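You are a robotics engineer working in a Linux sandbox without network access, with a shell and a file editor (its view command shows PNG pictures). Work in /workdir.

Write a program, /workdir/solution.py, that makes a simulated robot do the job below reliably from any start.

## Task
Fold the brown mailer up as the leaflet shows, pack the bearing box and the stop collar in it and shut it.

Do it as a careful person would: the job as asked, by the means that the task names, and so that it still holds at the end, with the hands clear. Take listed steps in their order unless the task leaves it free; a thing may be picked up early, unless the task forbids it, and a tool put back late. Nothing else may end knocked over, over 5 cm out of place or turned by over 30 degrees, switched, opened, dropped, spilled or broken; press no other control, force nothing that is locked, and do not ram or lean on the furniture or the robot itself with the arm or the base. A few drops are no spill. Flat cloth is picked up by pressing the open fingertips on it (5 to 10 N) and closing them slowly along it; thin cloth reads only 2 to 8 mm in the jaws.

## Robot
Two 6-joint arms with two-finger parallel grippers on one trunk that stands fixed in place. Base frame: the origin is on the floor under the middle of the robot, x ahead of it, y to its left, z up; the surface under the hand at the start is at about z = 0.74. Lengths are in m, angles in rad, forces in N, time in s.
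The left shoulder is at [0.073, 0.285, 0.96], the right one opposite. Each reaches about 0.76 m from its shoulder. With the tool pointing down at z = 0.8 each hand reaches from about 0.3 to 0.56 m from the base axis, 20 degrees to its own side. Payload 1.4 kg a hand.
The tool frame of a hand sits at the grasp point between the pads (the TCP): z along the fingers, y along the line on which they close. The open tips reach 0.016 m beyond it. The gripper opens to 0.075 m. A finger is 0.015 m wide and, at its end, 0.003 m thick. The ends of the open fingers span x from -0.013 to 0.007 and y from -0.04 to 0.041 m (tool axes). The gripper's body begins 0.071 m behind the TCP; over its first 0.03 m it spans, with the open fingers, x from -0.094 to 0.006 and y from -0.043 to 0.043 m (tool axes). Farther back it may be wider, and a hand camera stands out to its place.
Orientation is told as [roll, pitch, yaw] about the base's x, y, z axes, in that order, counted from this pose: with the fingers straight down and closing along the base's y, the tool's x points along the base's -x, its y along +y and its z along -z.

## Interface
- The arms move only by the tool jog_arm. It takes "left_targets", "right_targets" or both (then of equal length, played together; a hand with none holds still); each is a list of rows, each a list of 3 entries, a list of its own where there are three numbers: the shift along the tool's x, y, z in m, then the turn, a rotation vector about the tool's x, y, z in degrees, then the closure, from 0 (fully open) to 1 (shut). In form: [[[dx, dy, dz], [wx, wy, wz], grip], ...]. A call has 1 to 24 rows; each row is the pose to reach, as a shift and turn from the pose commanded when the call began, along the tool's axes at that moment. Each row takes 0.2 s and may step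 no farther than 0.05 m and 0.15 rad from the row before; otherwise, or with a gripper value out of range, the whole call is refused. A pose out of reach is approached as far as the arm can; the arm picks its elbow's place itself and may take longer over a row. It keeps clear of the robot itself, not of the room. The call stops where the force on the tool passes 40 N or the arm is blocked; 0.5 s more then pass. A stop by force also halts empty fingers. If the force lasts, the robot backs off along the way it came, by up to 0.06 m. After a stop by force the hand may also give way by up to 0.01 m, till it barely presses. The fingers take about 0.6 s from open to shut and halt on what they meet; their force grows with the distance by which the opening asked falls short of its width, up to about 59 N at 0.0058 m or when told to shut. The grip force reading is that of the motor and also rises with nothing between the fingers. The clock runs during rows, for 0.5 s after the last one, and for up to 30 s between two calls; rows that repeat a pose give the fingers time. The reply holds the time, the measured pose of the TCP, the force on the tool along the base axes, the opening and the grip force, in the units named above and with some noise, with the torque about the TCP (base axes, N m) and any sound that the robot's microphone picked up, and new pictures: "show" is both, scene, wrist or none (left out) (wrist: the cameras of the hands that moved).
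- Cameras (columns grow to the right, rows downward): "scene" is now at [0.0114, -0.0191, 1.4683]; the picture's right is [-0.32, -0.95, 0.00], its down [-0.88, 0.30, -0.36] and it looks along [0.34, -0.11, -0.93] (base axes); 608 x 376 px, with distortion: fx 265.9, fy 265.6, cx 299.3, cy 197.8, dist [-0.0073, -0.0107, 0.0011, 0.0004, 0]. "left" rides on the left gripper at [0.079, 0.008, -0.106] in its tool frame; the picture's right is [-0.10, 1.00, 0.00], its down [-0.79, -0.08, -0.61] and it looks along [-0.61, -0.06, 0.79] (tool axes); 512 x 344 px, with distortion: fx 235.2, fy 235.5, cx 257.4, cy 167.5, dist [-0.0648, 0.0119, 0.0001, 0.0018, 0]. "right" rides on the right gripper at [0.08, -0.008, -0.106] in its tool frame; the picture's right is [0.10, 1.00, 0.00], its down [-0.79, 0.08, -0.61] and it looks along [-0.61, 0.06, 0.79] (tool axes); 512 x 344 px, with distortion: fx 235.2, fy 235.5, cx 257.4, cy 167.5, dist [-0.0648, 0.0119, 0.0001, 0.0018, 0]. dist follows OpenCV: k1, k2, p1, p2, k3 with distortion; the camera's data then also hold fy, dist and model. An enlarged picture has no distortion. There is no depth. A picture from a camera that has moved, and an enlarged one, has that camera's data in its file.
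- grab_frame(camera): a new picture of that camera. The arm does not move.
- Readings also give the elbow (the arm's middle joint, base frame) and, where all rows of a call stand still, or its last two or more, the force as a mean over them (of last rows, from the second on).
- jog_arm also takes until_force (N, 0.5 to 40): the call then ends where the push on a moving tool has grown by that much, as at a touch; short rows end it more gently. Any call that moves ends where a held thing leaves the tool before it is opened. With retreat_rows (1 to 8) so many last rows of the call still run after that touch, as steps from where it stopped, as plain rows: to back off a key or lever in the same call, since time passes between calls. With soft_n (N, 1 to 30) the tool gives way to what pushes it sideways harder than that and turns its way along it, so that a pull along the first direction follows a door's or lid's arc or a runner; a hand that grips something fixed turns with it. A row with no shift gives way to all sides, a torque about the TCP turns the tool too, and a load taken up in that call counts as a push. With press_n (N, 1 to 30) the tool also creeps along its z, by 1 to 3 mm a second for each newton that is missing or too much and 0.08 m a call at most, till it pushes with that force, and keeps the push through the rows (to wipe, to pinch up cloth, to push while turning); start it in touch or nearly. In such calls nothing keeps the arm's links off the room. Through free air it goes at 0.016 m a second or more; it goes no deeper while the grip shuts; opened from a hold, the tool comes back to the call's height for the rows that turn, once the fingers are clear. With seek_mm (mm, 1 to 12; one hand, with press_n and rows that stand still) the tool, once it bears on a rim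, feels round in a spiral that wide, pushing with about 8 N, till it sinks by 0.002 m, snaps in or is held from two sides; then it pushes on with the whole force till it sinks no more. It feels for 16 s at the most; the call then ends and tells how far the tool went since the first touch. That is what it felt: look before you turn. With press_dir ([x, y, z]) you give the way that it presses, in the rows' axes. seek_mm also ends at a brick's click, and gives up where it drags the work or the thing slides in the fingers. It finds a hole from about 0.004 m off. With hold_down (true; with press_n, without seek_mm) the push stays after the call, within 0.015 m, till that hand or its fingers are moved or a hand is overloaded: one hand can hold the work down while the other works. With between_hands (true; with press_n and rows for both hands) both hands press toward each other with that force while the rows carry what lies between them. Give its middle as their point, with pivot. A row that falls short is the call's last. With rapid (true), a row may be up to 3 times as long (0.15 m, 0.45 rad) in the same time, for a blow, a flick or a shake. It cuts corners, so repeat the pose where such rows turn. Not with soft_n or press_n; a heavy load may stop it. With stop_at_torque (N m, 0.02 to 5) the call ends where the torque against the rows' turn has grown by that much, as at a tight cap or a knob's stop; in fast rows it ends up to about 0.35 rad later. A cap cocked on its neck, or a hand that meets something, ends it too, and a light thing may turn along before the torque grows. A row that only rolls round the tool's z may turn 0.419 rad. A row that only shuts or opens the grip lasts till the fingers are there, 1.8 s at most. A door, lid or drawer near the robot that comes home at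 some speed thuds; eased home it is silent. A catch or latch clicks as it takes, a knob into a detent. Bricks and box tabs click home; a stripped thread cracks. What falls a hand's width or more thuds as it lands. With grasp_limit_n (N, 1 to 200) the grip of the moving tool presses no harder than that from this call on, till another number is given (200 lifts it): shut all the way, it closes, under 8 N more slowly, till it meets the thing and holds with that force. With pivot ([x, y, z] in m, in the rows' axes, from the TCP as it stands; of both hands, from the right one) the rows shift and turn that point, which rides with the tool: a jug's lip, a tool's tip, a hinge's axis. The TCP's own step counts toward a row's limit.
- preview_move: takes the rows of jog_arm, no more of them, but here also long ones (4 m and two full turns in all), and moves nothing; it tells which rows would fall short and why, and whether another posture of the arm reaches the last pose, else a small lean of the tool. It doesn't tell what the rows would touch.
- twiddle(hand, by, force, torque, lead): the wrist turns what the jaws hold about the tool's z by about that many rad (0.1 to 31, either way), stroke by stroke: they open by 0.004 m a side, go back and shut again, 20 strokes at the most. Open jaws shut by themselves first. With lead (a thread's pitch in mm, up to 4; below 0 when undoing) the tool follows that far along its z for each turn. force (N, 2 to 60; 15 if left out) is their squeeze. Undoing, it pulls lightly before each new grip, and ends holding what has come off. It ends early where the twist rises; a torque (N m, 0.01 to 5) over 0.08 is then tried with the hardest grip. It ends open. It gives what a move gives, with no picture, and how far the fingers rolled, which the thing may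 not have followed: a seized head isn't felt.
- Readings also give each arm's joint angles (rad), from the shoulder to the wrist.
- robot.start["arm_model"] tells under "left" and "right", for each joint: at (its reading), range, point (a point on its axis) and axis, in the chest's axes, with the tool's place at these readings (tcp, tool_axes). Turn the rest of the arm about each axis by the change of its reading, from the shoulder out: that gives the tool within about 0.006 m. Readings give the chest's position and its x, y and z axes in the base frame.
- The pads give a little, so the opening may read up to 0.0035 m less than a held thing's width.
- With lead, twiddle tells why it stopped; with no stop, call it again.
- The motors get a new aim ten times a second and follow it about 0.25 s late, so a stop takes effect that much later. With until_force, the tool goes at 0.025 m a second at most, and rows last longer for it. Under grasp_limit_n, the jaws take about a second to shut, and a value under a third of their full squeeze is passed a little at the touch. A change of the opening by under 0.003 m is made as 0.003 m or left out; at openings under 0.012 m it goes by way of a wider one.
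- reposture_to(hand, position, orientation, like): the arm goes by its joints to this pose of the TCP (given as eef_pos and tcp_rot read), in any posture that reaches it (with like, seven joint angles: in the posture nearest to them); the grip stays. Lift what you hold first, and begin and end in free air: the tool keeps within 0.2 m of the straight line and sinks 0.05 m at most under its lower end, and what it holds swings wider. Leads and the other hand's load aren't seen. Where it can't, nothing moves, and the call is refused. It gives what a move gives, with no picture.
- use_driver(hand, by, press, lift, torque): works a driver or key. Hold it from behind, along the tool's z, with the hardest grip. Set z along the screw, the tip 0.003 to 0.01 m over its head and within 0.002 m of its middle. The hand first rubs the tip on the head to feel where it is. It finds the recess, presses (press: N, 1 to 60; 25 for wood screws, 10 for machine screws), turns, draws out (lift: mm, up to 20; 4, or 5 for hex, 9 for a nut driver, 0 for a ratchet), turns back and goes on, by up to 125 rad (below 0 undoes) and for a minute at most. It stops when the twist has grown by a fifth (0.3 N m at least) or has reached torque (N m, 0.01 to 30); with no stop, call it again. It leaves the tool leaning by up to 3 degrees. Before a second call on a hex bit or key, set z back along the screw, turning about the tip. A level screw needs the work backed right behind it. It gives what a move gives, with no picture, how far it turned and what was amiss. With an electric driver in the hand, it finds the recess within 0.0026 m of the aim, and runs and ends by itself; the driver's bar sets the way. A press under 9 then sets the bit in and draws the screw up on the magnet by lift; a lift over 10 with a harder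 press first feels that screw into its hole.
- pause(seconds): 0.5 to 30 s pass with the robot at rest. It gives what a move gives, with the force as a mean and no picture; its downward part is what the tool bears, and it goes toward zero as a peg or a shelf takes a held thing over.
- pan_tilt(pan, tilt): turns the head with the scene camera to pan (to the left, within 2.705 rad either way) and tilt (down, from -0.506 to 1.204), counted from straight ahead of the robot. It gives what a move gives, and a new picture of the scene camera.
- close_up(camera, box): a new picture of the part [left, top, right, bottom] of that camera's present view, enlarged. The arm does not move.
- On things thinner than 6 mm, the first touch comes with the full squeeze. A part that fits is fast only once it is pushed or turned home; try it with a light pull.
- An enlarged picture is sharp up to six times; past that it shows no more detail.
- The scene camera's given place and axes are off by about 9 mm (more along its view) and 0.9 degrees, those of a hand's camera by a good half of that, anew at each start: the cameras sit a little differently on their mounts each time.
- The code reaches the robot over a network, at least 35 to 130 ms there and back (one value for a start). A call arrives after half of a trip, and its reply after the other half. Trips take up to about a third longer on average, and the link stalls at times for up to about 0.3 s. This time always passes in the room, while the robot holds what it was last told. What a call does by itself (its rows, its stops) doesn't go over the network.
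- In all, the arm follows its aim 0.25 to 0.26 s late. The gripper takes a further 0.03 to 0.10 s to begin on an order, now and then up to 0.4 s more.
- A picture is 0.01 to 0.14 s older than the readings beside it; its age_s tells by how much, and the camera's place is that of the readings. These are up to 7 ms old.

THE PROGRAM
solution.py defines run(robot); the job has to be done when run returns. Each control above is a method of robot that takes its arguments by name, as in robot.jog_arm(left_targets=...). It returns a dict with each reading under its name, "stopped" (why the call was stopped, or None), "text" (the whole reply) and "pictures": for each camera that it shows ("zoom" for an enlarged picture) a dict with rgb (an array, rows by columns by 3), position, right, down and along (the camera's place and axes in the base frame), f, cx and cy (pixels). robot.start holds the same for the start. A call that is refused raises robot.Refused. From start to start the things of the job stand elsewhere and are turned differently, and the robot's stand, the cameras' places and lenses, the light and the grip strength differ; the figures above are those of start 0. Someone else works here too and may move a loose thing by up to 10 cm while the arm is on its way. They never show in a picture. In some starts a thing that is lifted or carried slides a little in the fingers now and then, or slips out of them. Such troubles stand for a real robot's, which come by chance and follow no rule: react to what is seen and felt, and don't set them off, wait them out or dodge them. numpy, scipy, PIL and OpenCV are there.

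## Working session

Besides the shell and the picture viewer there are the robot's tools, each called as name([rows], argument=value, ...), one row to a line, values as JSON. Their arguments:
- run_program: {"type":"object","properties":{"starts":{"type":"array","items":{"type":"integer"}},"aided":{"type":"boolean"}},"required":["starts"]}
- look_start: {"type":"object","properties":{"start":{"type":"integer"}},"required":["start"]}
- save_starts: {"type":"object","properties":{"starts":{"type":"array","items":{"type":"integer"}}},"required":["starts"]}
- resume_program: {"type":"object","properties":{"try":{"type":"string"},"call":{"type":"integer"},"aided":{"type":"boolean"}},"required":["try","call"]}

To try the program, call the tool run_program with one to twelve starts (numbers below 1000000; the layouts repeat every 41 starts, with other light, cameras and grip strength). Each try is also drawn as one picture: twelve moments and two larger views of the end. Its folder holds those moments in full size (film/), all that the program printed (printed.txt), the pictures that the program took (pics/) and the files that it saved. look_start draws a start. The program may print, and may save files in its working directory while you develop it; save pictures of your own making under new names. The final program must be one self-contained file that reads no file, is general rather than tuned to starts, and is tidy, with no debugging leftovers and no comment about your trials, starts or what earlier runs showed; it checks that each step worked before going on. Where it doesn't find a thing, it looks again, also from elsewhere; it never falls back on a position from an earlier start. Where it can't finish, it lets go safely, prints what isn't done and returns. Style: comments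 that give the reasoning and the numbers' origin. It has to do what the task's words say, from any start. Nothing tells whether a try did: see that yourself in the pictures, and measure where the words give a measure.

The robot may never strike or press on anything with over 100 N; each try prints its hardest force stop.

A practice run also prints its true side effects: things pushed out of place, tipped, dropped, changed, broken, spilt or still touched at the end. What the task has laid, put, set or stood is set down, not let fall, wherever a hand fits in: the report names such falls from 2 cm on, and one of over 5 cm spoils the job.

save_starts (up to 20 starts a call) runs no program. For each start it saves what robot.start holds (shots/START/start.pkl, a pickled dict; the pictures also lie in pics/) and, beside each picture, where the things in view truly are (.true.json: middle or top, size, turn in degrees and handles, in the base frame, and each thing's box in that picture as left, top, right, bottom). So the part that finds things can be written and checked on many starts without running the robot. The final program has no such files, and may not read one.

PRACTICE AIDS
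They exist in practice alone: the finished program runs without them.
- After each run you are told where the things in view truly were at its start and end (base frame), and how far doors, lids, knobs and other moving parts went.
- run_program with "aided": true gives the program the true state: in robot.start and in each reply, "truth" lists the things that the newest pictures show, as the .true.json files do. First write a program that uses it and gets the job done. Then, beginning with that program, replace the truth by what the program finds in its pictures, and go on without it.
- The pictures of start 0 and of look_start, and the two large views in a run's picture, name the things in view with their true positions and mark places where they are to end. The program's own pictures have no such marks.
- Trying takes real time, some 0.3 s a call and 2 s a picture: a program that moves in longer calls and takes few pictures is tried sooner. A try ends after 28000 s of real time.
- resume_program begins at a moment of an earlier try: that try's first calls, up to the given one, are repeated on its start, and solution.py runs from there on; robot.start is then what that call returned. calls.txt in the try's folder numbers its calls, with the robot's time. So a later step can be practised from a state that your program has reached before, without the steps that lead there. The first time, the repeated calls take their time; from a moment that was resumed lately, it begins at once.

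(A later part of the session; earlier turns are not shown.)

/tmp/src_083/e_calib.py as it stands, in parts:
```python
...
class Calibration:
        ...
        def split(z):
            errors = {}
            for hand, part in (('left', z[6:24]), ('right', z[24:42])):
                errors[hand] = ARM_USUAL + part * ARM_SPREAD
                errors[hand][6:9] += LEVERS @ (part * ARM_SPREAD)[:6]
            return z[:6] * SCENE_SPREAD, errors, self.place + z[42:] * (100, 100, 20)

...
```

```bash
cd /workdir; cat src/j_move.py src/b_arm.py; grep -h calibrated runs/083_start*/log.txt | cut -c1-150
```

```text
from i_shut import *  #DEV


# ---------------------------------------------------------------- placing the mailer

def find_grips():
    """Spots where a fingertip catches the blank's edge: (x, y, inward, leeway, panel that must lie flat)."""
    half = [(146, -63, 135, 50, 'front'), (146, 63, 225, 50, 'back'), (83, 231, 216, 50, 'back'),
            (227, 0, 180, 15, None)]
    grips = half + [(-x, y, 180 - inward, leeway, panel) for x, y, inward, leeway, panel in half]
    grips.append((0, -114, 90, 40, 'front'))

    def faces(a, b):
        return abs(wrap(angle(b[1] - a[1], b[0] - a[0]) - a[2])) < a[3]
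    # Two tips hold the blank if each lies where the other pushes; 230 mm leave room for both hands.
    return [(a, b) for a in grips for b in grips if faces(a, b) and faces(b, a) and np.hypot(a[0] - b[0], a[1] - b[1]) > 230]


GRIPS = find_grips()
MIDDLE = vec(0, 65, 0)      # of the flat blank's area
LOW = 34                    # what stays higher than this passes well over the goods


def upright(hand, point):
    """A shut hand at a point of the bench, leaning just a little for reach or off the shelf."""
    away = point[:2] - (60, 300 * SIDE[hand])
    lean = np.interp(np.linalg.norm(away), (400, 500), (0, -12)) * unit(away)
    lean[0] += np.interp(point[0], (200, 260), (12, 0))
    return Way(np.r_[point, 0, 0, 0, -lean[1], lean[0], -60 * SIDE[hand] + 0.4 * angle(away[1], away[0]), 0, 0])


def remoteness(places, goal):
    """How far the blank has yet to go, in mm; a degree moves the fingertips by about 2.5 mm."""
    shift = apply(on_table(places), MIDDLE) - apply(on_table(goal), MIDDLE)
    return np.linalg.norm(shift, axis=-1) + 2.5 * abs(wrap(places[..., 2] - goal[2]))


def low_card(place, angles):
    return [ring for ring in footprint(place, angles) if ring[:, 2].min() < TABLE + LOW]


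def thinned(things, keys):
    """One of the things for each rounded key."""
    return things[np.unique(np.round(keys), axis=0, return_index=True)[1]]


class Script:
    """What a step takes up round the mailer: hand poses, card, and spots that need bench under them."""

    def __init__(self, job, step, angles):
        double, frame = copy(job), inverse(on_table(job.place))
        double.rig, double.angles = Rehearsal(job.rig), dict(angles)
        double.rest = double.locate = lambda *_: None
        getattr(double, step[0])(*step[1:])
        self.step, self.angles, self.poses = step, double.angles, {}
        for hand, ways in double.rig.noted.items():
            if ways:
                poses = frame @ np.array([way.pose for way in ways])
                self.poses[hand] = thinned(poses, np.hstack([poses[:, :3, 3] / 8, 12 * poses[:, :3, 0], 12 * poses[:, :3, 2]]))
        tips = apply(frame, [way.point for ways in double.rig.noted.values() for way in ways])
        self.feet = np.vstack([tips[tips[:, 2] < 8], RINGS['base']])
        self.card, self.before = apply(frame, np.vstack(footprint(job.place, angles))), angles
        hands = apply(np.vstack(list(self.poses.values())), hand_points(OPENING)).reshape(-1, 3)
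        hands = hands[np.hypot(hands[:, 0] / 2, hands[:, 1]) > 90]      # the rest is far from shelf and leaflet
        self.hands = thinned(hands, hands / 14)

    def room(self, rig, places, floor=-25):
        """Least clearance in mm with the mailer at each place. Places below floor are spared further tests."""
        if len(places) > 1000:
            return np.concatenate([self.room(rig, part, floor) for part in np.array_split(places, len(places) // 500)])
        tests = [lambda F, hand=hand: 3 * rig.arms[hand].margin(F[:, None] @ self.poses[hand]) for hand in self.poses]
        tests += [lambda F: rig.bench.margin(apply(F, self.feet)), lambda F: rig.bench.leaflet_gap(apply(F, self.card)),
                  lambda F: rig.gap(apply(F, self.hands))]
        tests += [lambda F, hand=hand: rig.gap(rig.arms[hand].wrist_motor(F[:, None] @ self.poses[hand])).min(-1)
                  for hand in self.poses]
        frames, room = on_table(places), np.full(len(places), np.inf)
        for test in tests:
            left = room > floor
            if left.any():
                room[left] = np.minimum(room[left], test(frames[left]).min(-1))
        return room

    def low_parts(self, place):
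        """Outlines of all that comes near enough to the bench to brush one of the goods."""
        outlines, hand = low_card(place, self.before), np.vstack([hand_points(OPENING), *hand_solids(OPENING)[:8]])
        for points in apply(on_table(place) @ np.vstack(list(self.poses.values())), hand):
            low = points[points[:, 2] < TABLE + LOW, :2]
            if len(low):
                outlines.append(cv2.convexHull(low.astype(np.float32))[:, 0])
        return outlines


# Places worth trying. Near yaw -90 the steps that need both arms far out leave little leeway.
PLACES = block(range(290, 471, 10), range(-120, 121, 15), (-125, -115, -106, *range(-100, -79, 2), -74, -65, -55))
ROOMY = 22      # mm of clearance to plan with: slides end up to 5 mm off, and the mailer creeps


class Mover(Shutter):
    """Slides the mailer about: no one place on the bench lets the arms reach every fold."""

    def map_reach(self):
        """Notes where on the bench each hand can set an upright fingertip down."""
        self.spots = Grid((100, -700), (720, 720), 20)
        points = np.column_stack([self.spots.points, np.full(len(self.spots.points), TABLE)])
        self.reach = {}
        for hand in SIDE:
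            ways = [upright(hand, point) for point in points]
            room = np.minimum(*(self.rig.room(hand, np.array([way.raised(z).pose for way in ways]), 0) for z in (0, 60)))
            self.reach[hand] = np.minimum(room, self.rig.bench.margin(points)).reshape(self.spots.shape)

    def choose_place(self, scripts, near):
        """The place that serves the most of the coming steps: (place, its clearance, how many it serves)."""
        # The side flaps' ends must stay in reach there, or the mailer could not be slid on from it.
        ends = [self.spots.lookup(self.reach[hand], apply(on_table(PLACES), (-227 * s, 0, 0))) for hand, s in SIDE.items()]
        places = PLACES[np.minimum(*ends) >= min(20, np.minimum(*ends).max())]
        least, count = np.full(len(places), np.inf), 0
        for script in scripts:
            room = np.minimum(least, script.room(self.rig, places, -25 if count == 0 else 0))
            good = room >= (min(ROOMY, room.max()) if count == 0 else min(ROOMY, least.max()))
            if not good.any():
                break
            places, least, count = places[good], room[good], count + 1
        best = np.argmax(np.minimum(least, 30) - 0.03 * remoteness(places, near))
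        return places[best], least[best], count

    def plan_stroke(self, place, angles, goal, obstacles=()):
        """The slide that brings the mailer closest to goal: (places on the way, a grip for each hand)."""
        bench, start, end = self.rig.bench, apply(on_table(place), MIDDLE), apply(on_table(goal), MIDDLE)
        changes = np.array([(*(far * (end - start) + aside)[:2], share * wrap(goal[2] - place[2]))
                            for far in (1, 0.5, 0) for share in (1, 0.75, 0.5, 0.35, 0.2, 0.1, 0)
                            for aside in block((0, -25, 25, -60, 60), (0, -50, 50), (0,))])
        paths = vec(*start[:2], place[2]) + changes[:, None] * np.linspace(0, 1, 10)[:, None]
        paths[..., :2] = apply(on_table(paths), -MIDDLE)[..., :2]
        frames = on_table(paths)
        card = apply(frames, apply(inverse(on_table(place)), np.vstack(footprint(place, angles))))
        gap = bench.leaflet_gap(card).min(-1)
        for obstacle in obstacles:
            gap = np.minimum(gap, np.linalg.norm(card[..., :2] - obstacle[:2], axis=-1).min(-1) - 40)
        support = bench.margin(apply(frames, MIDDLE))
        fine = ((gap >= np.minimum(gap[:, :1] - 2, 10)) & (support >= np.minimum(support[:, :1] - 4, 70))).all(1)
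        best = (remoteness(place, goal), None)
        for grips in GRIPS:
            if all(abs(angles.get(grip[4], 0)) < 12 for grip in grips):
                left, right = (apply(frames, (*grip[:2], 0)) for grip in grips)
                room = np.minimum(self.spots.lookup(self.reach['left'], left), self.spots.lookup(self.reach['right'], right))
                room = np.minimum(room, left[..., 1] - right[..., 1] - 30).min(1)      # the arms must not cross
                cost = np.where(fine & (room > 10), remoteness(paths[:, -1], goal) - 0.05 * np.minimum(room, 40), np.inf)
                if cost.min() < best[0] - 4 * (best[1] is None):
                    best = (cost.min(), (paths[cost.argmin()], dict(zip(SIDE, grips))))
        return best[1]

    def plan_strokes(self, place, angles, goal):
        """All slides from place to goal, as far as any can be found."""
        strokes = []
        while len(strokes) < 8 and remoteness(place, goal) > 10 and (stroke := self.plan_stroke(place, angles, goal)):
            strokes.append(stroke)
            place = stroke[0][-1]
        return strokes

    def slide(self, path, grips):
        """Two fingertips squeeze the blank between them with 3 N and take it along the path."""
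        rig, frames = self.rig, on_table(path)

        def tips(k, back, z, squeeze=0, down=0, drag=None):
            ways = {}
            for hand, (x, y, inward, _, _) in grips.items():
                spot, across = vec(x, y, 0), vec(*grips[OTHER[hand]][:2], 0) - (x, y, 0)
                force = squeeze * frames[k, :3, :3] @ unit(across) - down * UP + (drag[hand] if drag else 0)
                point = apply(frames[k], spot - back * vec(cos(inward), sin(inward), 0) + z * UP)
                ways[hand] = upright(hand, point).but(force=force)
            return ways

        def go(*rows, **options):
            rig.go({hand: [row[hand] for row in rows] for hand in SIDE}, **options)
        go(tips(0, 14, 110 if self.angles else 60), tips(0, 14, 10))
        go(tips(0, 14, -1, 0, 2), tips(0, 0, -1, 4, 2), step=7, settle=1)
        self.st('in')
        # Joints and fingertips lose 1 to 3 N to friction: the least is added at once, the rest as the tips lag.
        tracks = {hand: apply(frames @ inverse(frames[0]), rig.point(hand)) * (1, 1, 0) for hand in SIDE}
        drags = [{hand: 1.2 * unit(track[k] - track[k - 1] + 1e-6) for hand, track in tracks.items()} for k in range(len(path))]
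        go(*(tips(k, 0, -1, 3, 2, drags[k]) for k in range(1, len(path))), step=12, settle=1)
        drag = drags[-1]
        for _ in range(5):
            lag = {hand: track[-1] - rig.point(hand) * (1, 1, 0) for hand, track in tracks.items()}
            line = unit(tracks['left'][-1] - tracks['right'][-1])
            slack = line * ((lag['left'] - lag['right']) @ line) / 2       # mere squeeze
            lag = {hand: lag[hand] - s * slack for hand, s in SIDE.items()}
            log('  lag', *(v[:2].round() for v in lag.values()))
            if max(map(np.linalg.norm, lag.values())) < 3:
                break
            drag = {hand: drag[hand] + 0.17 * lag[hand] for hand in SIDE}
            go(tips(-1, 0, -1, 3, 2, drag), step=6, settle=1)
        self.place = path[-1]
        self.st('slid')
        go(tips(-1, 0, 0), tips(-1, 10, 8), tips(-1, 14, 110 if self.angles else 60), step=20)

    def drag(self, goal):
        """Takes the tray to goal by its front wall."""
        rig, hand = self.rig, 'right' if self.place[1] + goal[1] < 60 else 'left'

        def astride():
            return self.way(hand, (30, -WALL_Y, 42), (12, -3, 90), 40)
        rig.go({hand: astride().raised(60)})
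        rig.go({hand: astride()}, step=15)
        rig.gripping.add(hand)
        rig.go({hand: astride()}, settle=4, grasp_limit_n=25)
        self.st('front wall', hand)
        pull = unit(np.r_[goal[:2] - self.place[:2], 0] + 1e-6)
        self.place = np.array(goal, float)
        rig.go({hand: astride().but(force=0.6 * pull)}, step=10, settle=2)
        self.st('dragged', hand)
        rig.gripping.discard(hand)
        rig.go({hand: rig.here(hand)}, settle=3, grasp_limit_n=200)
        self.let_go(hand, (10, 0, 70))
from a_geom import *  #DEV


# ---------------------------------------------------------------- the arms

# Link lengths and joint ranges are those of robot.start["arm_model"].
JOINT_AXES = (2, 1, 1, 1, 0, 2)
LINKS = np.array([(20, 0, 0), (0, 0, 264), (-60, 0, 245), (0, 0, 74), (0, 0, 0), (44, 0, 166.3)])
JOINT_LOW = vec(-148, -88, 2, -88, -88, -118)
JOINT_HIGH = vec(148, 118, 175, 88, 88, 118)
TOOL_DOWN = np.diag([-1.0, 1.0, -1.0])     # roll, pitch and yaw count from here
OPENING = 75.0
TIP = 16.0                                 # the fingertips lie this far beyond the TCP

# Give of the joints in rad per N m, measured by pressing on the bench: the motors'
# springs, which the readings show, and the gears behind them, which they do not.
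MOTOR_GIVE = 1 / vec(80, 80, 80, 10, 10, 10)
GEAR_GIVE = vec(0.0005, 0.0005, 0.002, 0.01, 0.015, 0.02)

# What is calibrated for an arm, with its usual value and spread: six joint zeros,
# shift and tilt of the shoulder, shift and tilt of the hand camera on its mount.
ARM_USUAL = np.r_[0, 0.4, 0.4, 0, 0, 0, 2, 0, -1, 0, -0.8, 0, np.zeros(6)]
ARM_SPREAD = vec(0.7, 0.7, 0.8, 3.5, 1.7, 2.7, 3.5, 2.5, 2.5, 0.3, 0.4, 0.3, 4, 4, 4, 0.4, 0.4, 0.4)
# The tool is off by degrees but only by millimetres. So a joint's zero comes with the shift
# that keeps the tool in place in the usual posture: these are its levers, in mm a degree.
LEVERS = np.array([(0, 1, 4.7, 3.7, 0, 0), (-5.5, 0, 0, 0, 2.8, -0.8), (0, 4.2, 3, -0.8, 0, 0)])


class Arm:
    """Kinematics of one arm, and the link between its readings and its true pose."""

    def __init__(self, name):
        self.name = name
        self.shoulder = vec(60, 300 * SIDE[name], 960)
        self.errors = ARM_USUAL.copy()

    def joints(self, reply):
        """The six real joints out of the seven that are read, the same way round on both arms."""
        j, s = np.degrees(reply[self.name + '_joint angles']), -SIDE[self.name]
        return vec(s * j[0], j[1], j[3], j[4], s * (j[5] - 90), s * j[6])

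    def chain(self, q):
        """Tool pose, and a point on each joint's axis with that axis."""
        p, R, points, axes = self.shoulder, np.eye(3), [], []
        for axis, joint, link in zip(JOINT_AXES, q, LINKS):
            points.append(p)
            axes.append(R[:, axis])
            R = R @ turn(axis, joint)
            p = p + R @ link
        return pose(R, p), np.array(points), np.array(axes)

    def solve(self, T):
        """Joint angles for tool poses (one or many), and the degrees left to the nearest limit."""
        R = T[..., :3, :3]
        x, y, z = np.moveaxis(T[..., :3, 3] - R @ LINKS[5] - self.shoulder, -1, 0)
        swing = angle(y, x)
        c, s = cos(swing)[..., None], sin(swing)[..., None]
        ahead, aside = c * R[..., 0, :] + s * R[..., 1, :], c * R[..., 1, :] - s * R[..., 0, :]
        pitch = angle(ahead[..., 2], R[..., 2, 2]) % 360
        out = np.hypot(x, y) - LINKS[0, 0] - LINKS[3, 2] * sin(pitch)
        up = z - LINKS[3, 2] * cos(pitch)
        a, b = LINKS[1, 2], np.linalg.norm(LINKS[2])
        stretch = (out ** 2 + up ** 2 - a ** 2 - b ** 2) / (2 * a * b)
        bend = np.degrees(np.arccos(np.clip(stretch, -1, 1)))
        lean = angle(out, up) - angle(b * sin(bend), a + b * cos(bend))
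        elbow = bend + angle(-LINKS[2, 0], LINKS[2, 2])
        q = np.stack([swing, lean, elbow, wrap(pitch - lean - elbow),
                      np.degrees(np.arcsin(np.clip(-aside[..., 2], -1, 1))), angle(aside[..., 0], aside[..., 1])], -1)
        # A straight elbow is a limit too. It comes so suddenly that it is counted in mm, 3 to the degree.
        straight = (a + b - 3 - np.hypot(out, up)) / 3
        return q, np.minimum(np.minimum(q - JOINT_LOW, JOINT_HIGH - q).min(-1), straight)

    def mounting(self, errors):
        return pose(p=self.shoulder) @ nudge(errors[6:12]) @ pose(p=-self.shoulder)

    def torques(self, q, point, force):
        _, points, axes = self.chain(q)
        return np.cross(axes, point - points) @ force / 1000

    def true_pose(self, q, errors=None, load=None, at=TIP * UP):
        """Where the tool truly is at the readings q, with the force load on its point at."""
        errors = self.errors if errors is None else errors
        if load is not None:
            q = q + np.degrees(GEAR_GIVE * self.torques(q, apply(self.chain(q)[0], at), load))
        return self.mounting(errors) @ self.chain(q + errors[:6])[0]

    def margin(self, T):
        q, left = self.solve(inverse(self.mounting(self.errors)) @ T)
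        q = q - self.errors[:6]
        return np.minimum(left, np.minimum(q - JOINT_LOW, JOINT_HIGH - q).min(-1))

    def aim(self, T, point=None, force=None):
        """The pose to command so that the tool truly stands at T and pushes with force at point."""
        q = self.solve(inverse(self.mounting(self.errors)) @ T)[0]
        if force is not None:
            q = q + np.degrees((MOTOR_GIVE + GEAR_GIVE) * self.torques(q, point, force))
        return self.chain(q - self.errors[:6])[0]

    def wrist_motor(self, T):
        """Points round the motor that sticks out 97 mm from the wrist, square to the last link."""
        q = self.solve(T)[0]
        swing, pitch = q[..., 0], q[..., 1:4].sum(-1)
        axis = np.stack([cos(swing) * cos(pitch), sin(swing) * cos(pitch), -sin(pitch)], -1)
        return (apply(T, -LINKS[5]) - 70 * axis)[..., None, :] + 24 * block((-1, 1), (-1, 1), (-1, 1))

    def solids(self, q, width):
        """Hand and links as convex point sets in the base frame, a little oversize."""
        T, points, _ = self.chain(q + self.errors[:6])
        parts = [apply(T, part) for part in hand_solids(width)]
        for a, b, r in ((1, 2, 55), (2, 3, 50), (3, 4, 42)):
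            cube = block((-r, r), (-r, r), (-r, r))
            parts.append(np.vstack([points[a] + cube, points[b] + cube]))
        return [apply(self.mounting(self.errors), part) for part in parts]


def hand_solids(width):
    """Fingers, rail, body and camera in tool axes, measured in pictures of the hand."""
    parts = []
    for s in (1, -1):
        # sections of a finger: height, its back edge and its thickness; the front edge is straight
        cuts = [block((back, 6), (s * width / 2, s * (width / 2 + thick)), (z,))
                for z, back, thick in ((16, -6, 2.5), (0, -21, 5.5), (-14, -32, 7.5), (-50, -62, 26), (-64, -94, 26))]
        parts += [np.vstack(pair) for pair in zip(cuts, cuts[1:])]
    return parts + [block((-94, 6), (-46, 46), (-87, -62)), block((-74, -14), (-30, 30), (-190, -87)),
                    block((-14, 70), (-12, 12), (-133, -113)), block((62, 100), (-25, 25), (-135, -95))]


@lru_cache
def hand_points(width):
    """Corners of the hand's parts and of the wrist, and points between them, for clearance tests."""
    solids = hand_solids(width)
    parts = [solids[3], *solids[7:], block((-42, 42), (-42, 42), (-42, 42)) - LINKS[5]]
    return np.unique(np.vstack([((part[:, None] + part[None]) / 2).reshape(-1, 3) for part in parts]), axis=0)


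SHELF = block((-200, 168), (-450, 450), (895, 922))     # the plate that carries the arms
BODY = block((-200, 164), (-440, 440), (0, 925))        # what the robot keeps its hands out of, by preview_move
calibrated 28 [358.53 -94.9  -20.45] [-0.1  0.2 -0.1  0.5 -0.2 -4.4] [-0.1  0.2  0.  -1.8  0.1  1.5]
calibrated 33 [ 281.19  -17.17 -105.25] [-0.   0.5  0.6  3.2  0.5  0.4] [ 0.3  0.6  0.4  0.6  0.3 -2.8]
calibrated 41 [543.12 -13.81 136.64] [-0.1  0.7  0.4 -2.1  1.4  0.9] [ 0.5 -0.1  1.   2.2  1.9 -4.5]
calibrated 31 [ 407.73   11.19 -102.29] [-0.   0.4  0.1 -2.3  0.3 -0.3] [-0.6  0.4  0.7  2.6 -0.9 -4.2]
calibrated 33 [ 382.18 -137.1    37.56] [-0.4  0.4  0.5  1.8 -0.4  2.5] [ 0.4  0.4  0.4  2.1  0.8 -2.1]
calibrated 44 [ 246.56   17.77 -114.68] [-0.3  0.7  0.8  0.4 -0.4  0.7] [ 0.5  0.2  0.8  3.8  2.1 -4.2]
calibrated 21 [465.59 -56.07 -76.96] [-0.4 -0.  -0.1 -3.   0.1 -1.9] [ 0.1  0.5  0.4 -0.3  1.6  0.4]
calibrated 39 [ 310.13 -180.81 -106.83] [-0.5  0.4  0.6 -1.3 -1.1  2.5] [-0.2 -0.1  0.   1.2 -0.6  3.5]
calibrated 33 [ 382.03 -193.42  -69.15] [ 0.1  0.7  1.1  6.9 -1.7  1.3] [ 0.   0.1  0.5 -0.4  1.  -1.2]
calibrated 21 [340.99  14.42 -95.43] [ 0.3  0.5  0.9 -0.3  0.8 -1.4] [-0.4  0.6  0.9  2.1 -1.5  0.7]
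```

```bash
cd /workdir; n=$(grep -n "DONE ('stand_walls" runs/083_start0/log.txt | head -1 | cut -d: -f1); tail -n +$n runs/083_start0/log.txt | tr -s ' ' | sed 's/\[ /[/g; s/ \]/]/g; s/\. / /g; s/\.\]/]/g' | sed -E 's/ [A-Za-z]+=-?[012]\b//g; s/ R[A-Z]+=-?[0-9]+//g' | head -48 | cut -c1-170
```

```text
DONE ('stand_walls', 'left') {'front': 103, 'back': 89} | LBE=85 LFE=86 M[471, -30, 741] -91.0
room ('side_wall', 'left') 84
SAVED 282 before side_wall 531s
284 touch cop 20 F [-0.4 0.5 -3.4] tips [-232 -26.1 1.7] [-167 -26.2 4.4] w65.1 g 0.2 | BW=92 FW=82 LBE=85 LFE=86 lid=-26 M[471, -30, 742] -91.0
285 down cop -2 F [-7.7 -2.1 -23.3] tips [-231.2 -25 1.2] [-166.2 -25.1 4.1] w65.1 g 0.1 | BW=92 FW=82 LBE=85 LFE=86 lid=-26 M[471, -30, 742] -91.0
286 down cop -0 F [-7.8 -2.4 -24.7] tips [-230.7 -24.5 1.4] [-165.7 -24.6 4.4] w65.1 g 0.0 | BW=92 FW=82 LBE=85 LFE=86 lid=-26 M[471, -30, 742] -91.0
287 closed cop -5 F [-7.8 -2 -23.6] tips [-230 -24.6 1.4] [-167.1 -24.5 4.2] w62.9 g 5.5 | BW=92 FW=82 LBE=85 LFE=86 lid=-26 M[471, -30, 742] -91.0
288 tilted cop -36 F [-5.5 11 -18.5] tips [-220.4 -24.2 35.4] [-167.4 -23.6 7.8] w59.8 g 6.1 | BW=92 FW=82 LBE=85 LFE=86 LIW=29 lid=-26 M[471, -29, 742] -91.0
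294 556s hold r [32 10.2 8.9] e[-4 2 3] F[2 -1.3 21.4] w0.0 | BW=92 FW=82 LBE=85 LFE=86 LIW=6 lid=-26 M[471, -29, 741] -91.0
295 558s under l [-223.3 -5.2 1.3] e[-12 3 -1] F[-5.6 0.4 2.1] w0.0 | BW=92 FW=82 LBE=85 LIW=8 lid=-26 M[471, -29, 741] -91.0
296 560s bend 13 f1.2 l [-209 -4.9 42.4] e[-4 3 -1] F[-1.7 0.9 -0.8] w0.0 | BW=92 FW=82 LFE=86 LIW=17 LOW=12 LWT=6 lid=-26 M[471, -29, 741] -91.0
297 561s bend 28 f1.7 l [-188.4 -4.4 71.8] e[0 4 2] F[-1.4 2.7 -1.2] w0.0 | BW=91 FW=82 LBE=86 LFE=86 LIW=22 LOW=25 LWT=10 lid=-26 M[471, -29, 741] -91.0
298 563s bend 42 f1.5 l [-168 -5.5 92.5] e[-1 3 2] F[-1.5 1.2 -1.4] w0.0 | BW=91 FW=82 LBE=86 LFE=86 LIW=21 LOW=40 LWT=10 M[471, -29, 741] -91.0
299 564s bend 57 f1.5 l [-141.4 -7.3 106.9] e[1 1 3] F[-0.6 0.5 0.1] w12.4 | BW=90 FW=82 LBE=87 LFE=86 LIW=20 LOW=56 LWT=9 M[471, -29, 741] -91.0
300 566s bend 70 f1.3 l [-116 -9.9 108.9] e[-1 -2 -1] F[-1.7 -0 0.4] w28.8 | BW=90 FW=82 LBE=88 LFE=86 LIW=18 LOW=71 LWT=8 M[471, -29, 741] -91.0
301 568s bend 84 f1.4 l [-91.2 -11.4 110.4] e[-1 -3 0] F[-0.9 -0 0.5] w43.4 | BW=90 FW=82 LBE=89 LFE=88 LIW=18 LOW=84 LWT=7 M[471, -29, 741] -91.0
302 569s bend 97 f1.5 l [-67.7 -11.5 106.1] e[-2 -4 2] F[-1.5 -1.5 0.6] w56.1 | BW=90 FW=82 LBE=90 LFE=90 LIW=25 LOW=90 LWT=14 M[471, -29, 741] -91.0
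303 571s bend 37 f1.5 l [-58.2 -11 100.9] e[-0 -1 2] F[-1.8 -1.1 1.3] w62.0 | BW=90 FW=82 LBE=90 LFE=90 LIW=28 LOW=90 LWT=23 M[471, -29, 741] -91.0
304 572s bend 44 f1.8 l [-52.5 -9 97.4] e[-1 3 5] F[0.1 1.2 1.8] w65.1 | BW=90 FW=82 LBE=90 LFE=90 LIW=29 LOW=90 LWT=30 M[471, -29, 741] -91.0
305 573s bend 52 f2.5 l [-48.4 -9.6 91.8] e[-1 4 4] F[-1.5 1.3 2.7] w65.1 | BW=90 FW=82 LBE=90 LFE=90 LIW=29 LOW=90 LWT=37 M[471, -29, 741] -91.0
306 574s bend 60 f3.1 l [-47.1 -10.6 85.2] e[-0 5 2] F[-0 1.6 1.3] w62.0 | BW=90 FW=82 LBE=90 LFE=90 LIW=29 LOW=90 LWT=44 M[471, -29, 741] -91.0
307 575s bend 77 f3.4 l [-48.2 -14.7 76.8] e[-1 2 -3] F[1.3 1 0.9] w59.2 | BW=90 FW=82 LBE=90 LFE=90 LIW=30 LOW=90 LWT=53 M[471, -29, 741] -91.0
308 576s bend 96 f3.0 l [-51.9 -17.7 67.3] e[-3 2 -3] F[-0.4 -1.2 2.8] w52.4 | BW=90 FW=82 LBE=90 LFE=90 LIW=30 LOW=90 LWT=66 M[471, -29, 741] -91.0
309 578s bend 111 f2.6 l [-54.8 -17 58.3] e[-4 3 1] F[1 -0.3 2.7] w46.5 | BW=90 FW=82 LBE=89 LFE=90 LIW=30 LOW=87 LWT=81 M[471, -29, 741] -91.0
310 579s bend 122 f2.5 l [-59.3 -16 52.6] e[-4 4 4] F[0.7 -0.1 3.4] w40.9 | BW=90 FW=83 LBE=89 LFE=89 LIW=42 LOW=87 LWT=80 M[471, -29, 741] -91.0
311 580s bend 132 f2.7 l [-62.3 -16.3 47.2] e[-5 4 3] F[0.3 0.7 2.4] w37.8 | BW=90 FW=83 LBE=89 LFE=89 LIW=45 LOW=88 LWT=86 M[471, -29, 741] -91.0
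312 582s low l [-73.5 -15.8 7.7] e[-6 0 -1] F[0.8 0.3 0.8] w30.7 | BW=90 FW=84 LBE=90 LFE=89 LIW=77 LOW=89 LWT=88 lid=-26 M[471, -29, 741] -91.0
313 584s shut 30 l [-88.7 -17 8] e[-4 -1 -2] F[-0.9 -0.1 0.4] w8.7 | BW=90 FW=84 LBE=90 LFE=90 LIW=111 LOW=90 LWT=69 lid=-26 M[471, -28, 741] -91.0
317 593s push clicks 0 l [-92.6 -14.7 18.7] e[1 2 0] F[0.2 -2.2 19.8] w8.7 | BW=90 FW=84 LBE=90 LFE=90 LIW=110 LOW=90 LWT=70 lid=-26 M[472, -28, 741] -91.0
locate ('left outer', 'lid') [469.6 -28.2 -90.5 93.4 -20.4] moved [0.2 1.5 0.1] 205 0.78 iou 0.811 | LBE=87 LFE=87 LIW=65 LOW=52 LWT=47 M[472, -28, 741] -91.0
locate ('left outer', 'lid') [469.8 -28.1 -90.5 51.4 -20.2] moved [0.4 1.6 0] 228 0.89 iou 0.857 | LBE=87 LFE=87 LIW=65 LOW=52 LWT=47 M[472, -28, 741] -91.0
NOT DONE ('side_wall', 'left') {'left outer': 51, 'lid': -20} | LBE=87 LFE=87 LIW=65 LOW=52 LWT=47 M[472, -28, 741] -91.0
room ('side_wall', 'left') 83
SAVED 323 before side_wall 605s
326 612s ear held r [90.2 31.3 48.3] e[-3 3 3] F[-0 0.1 0.4] w2.5 | BW=91 FW=84 LBE=88 LFE=87 lid=-26 M[473, -25, 742] -89.0
327 615s stood r [88.7 31 47.7] e[-5 9 7] F[0.1 1 6.2] w2.5 | BW=92 FW=84 LBE=88 LFE=87 lid=-26 M[472, -25, 741] -90.0
332 623s ear held r [91.1 -28.6 47.5] e[-2 -1 2] F[0.2 -0.5 0.4] w2.5 | BW=92 FW=84 LBE=88 LFE=87 LIW=65 lid=-26 M[472, -25, 741] -90.0
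333 625s stood r [92.3 -24.2 44.1] e[-0 -2 3] F[0.1 -1.7 3.9] w2.5 | BW=91 FW=91 LBE=87 LFE=88 LIW=65 lid=-26 M[472, -25, 742] -90.0
339 636s hold r [31.6 9.9 8.7] e[-4 3 2] F[2.3 -1.2 23.4] w0.0 | BW=89 FW=91 LFE=88 LIW=65 LOW=51 LWT=47 lid=-26 M[473, -25, 741] -90.0
341 639s bend 64 f1.0 l [-73.2 -23.3 78.4] e[-2 -3 -5] F[-1.7 -0.6 -1.3] w61.7 | BW=89 FW=91 LBE=87 LFE=88 LIW=65 LOW=64 LWT=47 M[473, -25, 741] -90.0
342 640s bend 78 f1.6 l [-54.9 -23.3 72.6] e[-2 -3 -4] F[-1 -0.7 -0.8] w61.7 | BW=89 FW=91 LBE=89 LFE=89 LIW=65 LOW=79 LWT=47 M[473, -25, 741] -90.0
NEAR 343 {'hands': 12}
343 641s bend 91 f2.0 l [-41.5 -24.6 61.2] e[-5 -5 -3] F[-2.8 -1.4 -0.9] w61.7 | BW=89 FW=91 LBE=90 LFE=90 LIW=65 LOW=90 LWT=47 M[473, -25, 741] -90.0
344 643s bend 116 f1.5 l [-56.9 -22.7 55.7] e[-8 -3 -9] F[0.7 1.6 -0.2] w50.5 | BW=89 FW=91 LBE=89 LFE=90 LIW=69 LOW=80 LWT=52 M[473, -25, 741] -90.0
345 644s bend 138 f0.0 l [-64.3 -24.5 44.5] e[-8 -4 -1] F[-2.2 -1.2 0.5] w38.7 | BW=89 FW=91 LBE=89 LFE=90 LIW=76 LOW=85 LWT=57 M[473, -25, 741] -90.0
346 646s low l [-79.5 -22.6 4.5] e[-11 -7 -4] F[0 -1.1 1.1] w31.0 | BW=89 FW=91 LBE=90 LFE=90 LIW=97 LOW=89 LWT=73 lid=-26 M[473, -25, 741] -90.0
347 648s shut 30 l [-89.8 -19.6 5.9] e[-5 -4 -4] F[-0.2 0.7 0.5] w8.7 | BW=89 FW=91 LBE=90 LFE=90 LIW=112 LOW=90 LWT=68 lid=-26 M[473, -25, 741] -90.0
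351 657s push clicks 0 l [-93.9 -17.3 15.9] e[1 3 1] F[-0.2 -1.8 19.4] w8.7 | BW=89 FW=91 LBE=90 LFE=90 LIW=112 LOW=90 LWT=68 lid=-26 M[473, -25, 741] -90.0
```

```bash
cd /workdir; for s in 0 1 3 4 5 6 7 14; do echo "== $s"; grep -E " low | shut [34]| push clicks| top clicks|DONE \('(side_wall|press_home)|click" runs/083_start$s/log.txt | grep -v "^plan" | tr -s ' ' | sed 's/\[ /[/g; s/ \]/]/g; s/\. / /g; s/\.\]/]/g' | python3 -c "
import sys,re
for l in sys.stdin:
    l=l.strip()
    m=re.search(r' ([lr]) \[',l); 
    h=m.group(1).upper() if m else ('L' if \"'left')\" in l else 'R')
    head=l.split('|')[0]; head=re.sub(r'^\d+ \d+s ','',head); head=re.sub(r' e\[.*?\]','',head)
    tail=' '.join(re.findall(r'\b(?:%sIW|%sWT|%sOW|BW|FW)=-?\d+'%(h,h,h),l))
    if 'DONE' in l: head=head[:22]
    if ' low ' in ' '+head: continue
    print(head[:80],tail)
"; done
```

```text
== 0
shut 30 l [-88.7 -17 8] F[-0.9 -0.1 0.4] w8.7  BW=90 FW=84 LIW=111 LOW=90 LWT=69
push clicks 0 l [-92.6 -14.7 18.7] F[0.2 -2.2 19.8] w8.7  BW=90 FW=84 LIW=110 LOW=90 LWT=70
NOT DONE ('side_wall', LIW=65 LOW=52 LWT=47
shut 30 l [-89.8 -19.6 5.9] F[-0.2 0.7 0.5] w8.7  BW=89 FW=91 LIW=112 LOW=90 LWT=68
push clicks 0 l [-93.9 -17.3 15.9] F[-0.2 -1.8 19.4] w8.7  BW=89 FW=91 LIW=112 LOW=90 LWT=68
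NOT DONE ('side_wall', LIW=67 LOW=52 LWT=48
shut 30 l [-89.2 -20.2 5.9] F[-0.3 0.7 0.6] w8.7  BW=91 FW=91 LIW=111 LOW=90 LWT=69
push clicks 0 l [-94.2 -17.2 15.1] F[-0.2 -2.2 19.5] w8.7  BW=91 FW=91 LIW=111 LOW=90 LWT=69
NOT DONE ('side_wall', LIW=67 LOW=52 LWT=48
== 1
shut 30 l [-88 -16.3 11.4] F[-0.8 -0.1 0.9] w8.6  BW=89 FW=90 LIW=110 LOW=90 LWT=70
push clicks 0 l [-92.4 -17.7 4.6] F[1 1.7 11] w9.0  BW=89 FW=90 LIW=106 LOW=90 LWT=75
DONE ('side_wall', 'le LIW=104 LOW=90 LWT=75
> 319 heard: click, click 
top clicks 2 l [-86.7 -6.2 64.8] F[0.3 1.3 23.8] w0.0  BW=89 FW=90 LIW=92 LOW=90 LWT=88
DONE ('press_home', 'l LIW=92 LOW=90 LWT=87
shut 30 r [86.2 -16.4 13.4] F[1 -0.9 1.5] w8.6  BW=89 FW=90 RIW=110 ROW=90 RWT=70
push clicks 0 r [90.8 -17.4 5.1] F[-1.5 0.2 12.9] w8.6  BW=89 FW=90 RIW=104 ROW=90 RWT=76
DONE ('side_wall', 'ri FW=90 RIW=103 ROW=90 RWT=76
> 366 heard: click, click 
top clicks 2 r [87.1 -6.5 65.6] F[0 0.1 23.5] w0.0  BW=89 FW=90 RIW=92 ROW=90 RWT=88
DONE ('press_home', 'r FW=90 RIW=92 ROW=90 RWT=87
lid 78 clicks 2 r [-4.4 3.9 75.4] F[1 1.7 3.2] w74.9  BW=91 FW=89 RWT=87
lid 91 clicks 2 r [-5.5 2.2 65.8] F[-0.3 0.7 9.5] w74.6  FW=89 RWT=87
lid 91 clicks 2 r [-6.6 2.2 65.8] F[-1.3 1.5 15.5] w74.9  FW=89 RWT=87
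== 3
shut 30 l [-87.8 -16.2 11] F[-0.8 -0.6 0.9] w8.8  BW=90 FW=87 LIW=110 LOW=90 LWT=71
DONE ('side_wall', 'le LIW=106 LOW=90 LWT=74
> 371 heard: click, click 
top clicks 2 l [-90.2 -9.1 68.1] F[-0.5 -0.8 24.6] w0.0  BW=90 FW=88 LIW=92 LOW=90 LWT=88
NOT DONE ('press_home' LIW=92 LOW=90 LWT=87
top clicks 2 l [-91.2 -6.2 68.5] F[-0 0 26.2] w0.0  BW=90 FW=88 LIW=92 LOW=90 LWT=89
NOT DONE ('press_home' LIW=92 LOW=90 LWT=88
top clicks 2 l [-90.4 -6.9 68.7] F[0.5 -0.3 26.4] w0.0  BW=90 FW=88 LIW=92 LOW=90 LWT=88
NOT DONE ('press_home' LIW=92 LOW=90 LWT=88
== 4
shut 30 l [-86.2 -16.6 13.5] F[-0.1 -0 1.7] w8.6  BW=91 FW=87 LIW=110 LOW=90 LWT=70
push clicks 0 l [-91.3 -17.6 5.1] F[0.4 -0.1 13.6] w8.6  BW=91 FW=87 LIW=105 LOW=90 LWT=75
DONE ('side_wall', 'le LIW=104 LOW=90 LWT=75
> 323 heard: click, click 
top clicks 2 l [-84.6 -7.2 65.9] F[0.4 1.6 24.4] w0.0  BW=91 FW=88 LIW=91 LOW=90 LWT=89
DONE ('press_home', 'l LIW=91 LOW=90 LWT=88
shut 30 r [85.3 -17.6 11.6] F[1.2 -0.3 2] w8.6  BW=90 FW=88 RIW=110 ROW=90 RWT=70
push clicks 0 r [89.6 -20.6 5.3] F[-1 1.4 9.8] w8.6  BW=90 FW=88 RIW=107 ROW=90 RWT=73
DONE ('side_wall', 'ri RIW=105 ROW=90 RWT=74
> 373 heard: click, click 
top clicks 2 r [83.9 -6.9 65.6] F[-0.5 1.8 23] w0.0  BW=90 FW=89 RIW=92 ROW=90 RWT=88
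DONE ('press_home', 'r RIW=92 ROW=90 RWT=88
lid 78 clicks 2 r [-4.1 -7.4 69.9] F[-0.1 0.6 2.3] w74.9  FW=89 RWT=87
lid 91 clicks 2 r [-3.5 -6.7 65.1] F[2.1 0.1 9.3] w74.9  FW=89 RWT=87
lid 91 clicks 2 r [-6.5 -6.4 65.8] F[-0.7 0 15.9] w74.9  FW=89 RWT=87
== 5
shut 30 l [-86.8 -16.1 12.2] F[-1 -0.3 2.3] w8.6  BW=91 FW=86 LIW=110 LOW=90 LWT=70
push clicks 0 l [-91.1 -16.1 4.6] F[1.1 1.1 12.3] w8.9  BW=91 FW=86 LIW=107 LOW=90 LWT=74
DONE ('side_wall', 'le LIW=105 LOW=90 LWT=74
> 339 heard: click, click 
top clicks 2 l [-84.8 -7.6 64.9] F[-0.1 1.1 24] w0.0  BW=91 FW=88 LIW=92 LOW=90 LWT=88
DONE ('press_home', 'l LIW=92 LOW=90 LWT=87
shut 30 r [86.2 -17.5 10.8] F[0.4 0.4 1.1] w8.6  BW=91 FW=88 RIW=108 ROW=90 RWT=72
push clicks 0 r [88.9 -13.5 17] F[-0.6 0.5 17.7] w8.9  BW=91 FW=88 RIW=102 ROW=90 RWT=78
DONE ('side_wall', 'ri FW=88 RIW=101 ROW=90 RWT=79
> 386 heard: click, click 
top clicks 2 r [85.2 -7.7 63.8] F[-0.7 2.5 23] w0.0  BW=91 FW=89 RIW=91 ROW=90 RWT=89
DONE ('press_home', 'r FW=89 RIW=91 ROW=90 RWT=89
lid 78 clicks 2 r [-3.2 -6.2 69.5] F[1.3 0.4 2.1] w74.9  FW=89 RIW=91 RWT=89
lid 91 clicks 2 r [-6.4 -4.5 65.6] F[-0.2 0.9 9.3] w74.9  FW=89 RIW=91 RWT=89
lid 91 clicks 2 r [-7.1 -6.4 64.2] F[-0.2 0.5 13.7] w74.9  FW=89 RIW=91 RWT=89
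== 6
shut 30 l [-87 -15.1 10.4] F[-0.3 1.1 0.6] w8.5  BW=90 FW=89 LIW=108 LOW=90 LWT=72
push clicks 0 l [-94.9 -16.3 18.9] F[-1.4 -3.7 20.4] w8.8  BW=90 FW=89 LIW=102 LOW=90 LWT=78
DONE ('side_wall', 'le LIW=101 LOW=90 LWT=78
> 374 heard: click, click 
top clicks 2 l [-91.3 -8.3 70.1] F[-0.8 -0.3 25] w0.0  BW=90 FW=89 LIW=91 LOW=90 LWT=88
DONE ('press_home', 'l LIW=91 LOW=90 LWT=88
shut 30 r [85.9 -17.6 11.6] F[0.4 -0.2 1.4] w8.5  BW=90 FW=89 RIW=110 ROW=90 RWT=70
push clicks 0 r [92.6 -22.7 4.9] F[0.5 -1.4 13] w8.8  BW=90 FW=89 RIW=104 ROW=90 RWT=76
DONE ('side_wall', 'ri RIW=103 ROW=90 RWT=76
> 422 heard: click, click 
top clicks 2 r [87.7 -6.8 66.5] F[0.6 0.8 24] w0.0  BW=90 FW=89 RIW=92 ROW=90 RWT=88
DONE ('press_home', 'r RIW=92 ROW=90 RWT=87
lid 78 clicks 2 r [-1.5 -12.3 68.4] F[2.2 -0.6 2.9] w75.0  FW=89 RWT=87
lid 91 clicks 2 r [-5.7 -8.2 65.9] F[0.1 0.4 10.9] w74.9  FW=89 RWT=87
lid 91 clicks 2 r [-5.5 -7.4 65.4] F[-0.9 0.7 17.3] w74.9  FW=89 RWT=87
== 7
shut 30 l [-87.5 -16 11.1] F[-1.2 -0.5 1.4] w8.5  BW=91 FW=91 LIW=110 LOW=90 LWT=70
push clicks 0 l [-92.6 -16.4 5.8] F[0.3 -1.7 15] w8.8  BW=91 FW=91 LIW=107 LOW=90 LWT=74
DONE ('side_wall', 'le LIW=105 LOW=90 LWT=74
> 339 heard: click, click 
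top clicks 2 l [-87.8 -8 67.4] F[-0.4 -0.7 24.7] w0.0  BW=91 FW=91 LIW=86 LOW=90 LWT=94
DONE ('press_home', 'l LIW=86 LOW=90 LWT=93
shut 30 r [84.8 -16.9 11.8] F[0.3 -0.1 2.1] w8.5  BW=90 FW=91 RIW=110 ROW=90 RWT=70
push clicks 0 r [89.2 -15 19.4] F[-0.5 -1.4 18.9] w8.8  BW=90 FW=91 RIW=110 ROW=90 RWT=71
DONE ('side_wall', 'ri RIW=109 ROW=90 RWT=69
top clicks 0 r [88.4 -7.7 70.4] F[0.3 1 25.1] w0.0  BW=90 FW=91 RIW=108 ROW=90 RWT=70
DONE ('press_home', 'r RIW=109 ROW=90 RWT=70
== 14
shut 30 l [-88 -17.1 10.6] F[-0.4 0.1 0.8] w8.6  BW=90 FW=89 LIW=109 LOW=90 LWT=71
push clicks 0 l [-92.7 -15 18.1] F[-0.3 -2.9 19.9] w8.6  BW=90 FW=89 LIW=103 LOW=90 LWT=77
DONE ('side_wall', 'le LIW=102 LOW=90 LWT=77
> 390 heard: click, click 
top clicks 2 l [-90 -7.3 67.2] F[-0.4 -0.1 24.8] w0.0  BW=90 FW=89 LIW=92 LOW=90 LWT=88
DONE ('press_home', 'l LIW=91 LOW=90 LWT=88
shut 30 r [88.1 -17.2 10.2] F[0.9 0.3 1.6] w8.6  BW=90 FW=89 RIW=111 ROW=90 RWT=69
push clicks 0 r [91.7 -14 17.4] F[-0.1 -0.6 18.4] w8.6  BW=90 FW=89 RIW=107 ROW=90 RWT=73
DONE ('side_wall', 'ri RIW=105 ROW=90 RWT=74
> 438 heard: click, click 
top clicks 2 r [87 -7.8 64.4] F[-0.1 1.2 23.1] w0.0  BW=90 FW=89 RIW=91 ROW=90 RWT=90
DONE ('press_home', 'r RIW=91 ROW=90 RWT=89
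lid 78 clicks 2 r [-5.7 -4.3 71.3] F[-0.7 1.4 2.1] w74.9  BW=91 FW=89 RWT=88
lid 91 clicks 2 r [-6.7 -2.8 67.2] F[0 1.2 11.4] w74.6  FW=89 RIW=91 RWT=88
lid 91 clicks 2 r [-6.6 -4.1 65.9] F[-0.2 1.2 15.3] w74.9  FW=89 RIW=91 RWT=88
```

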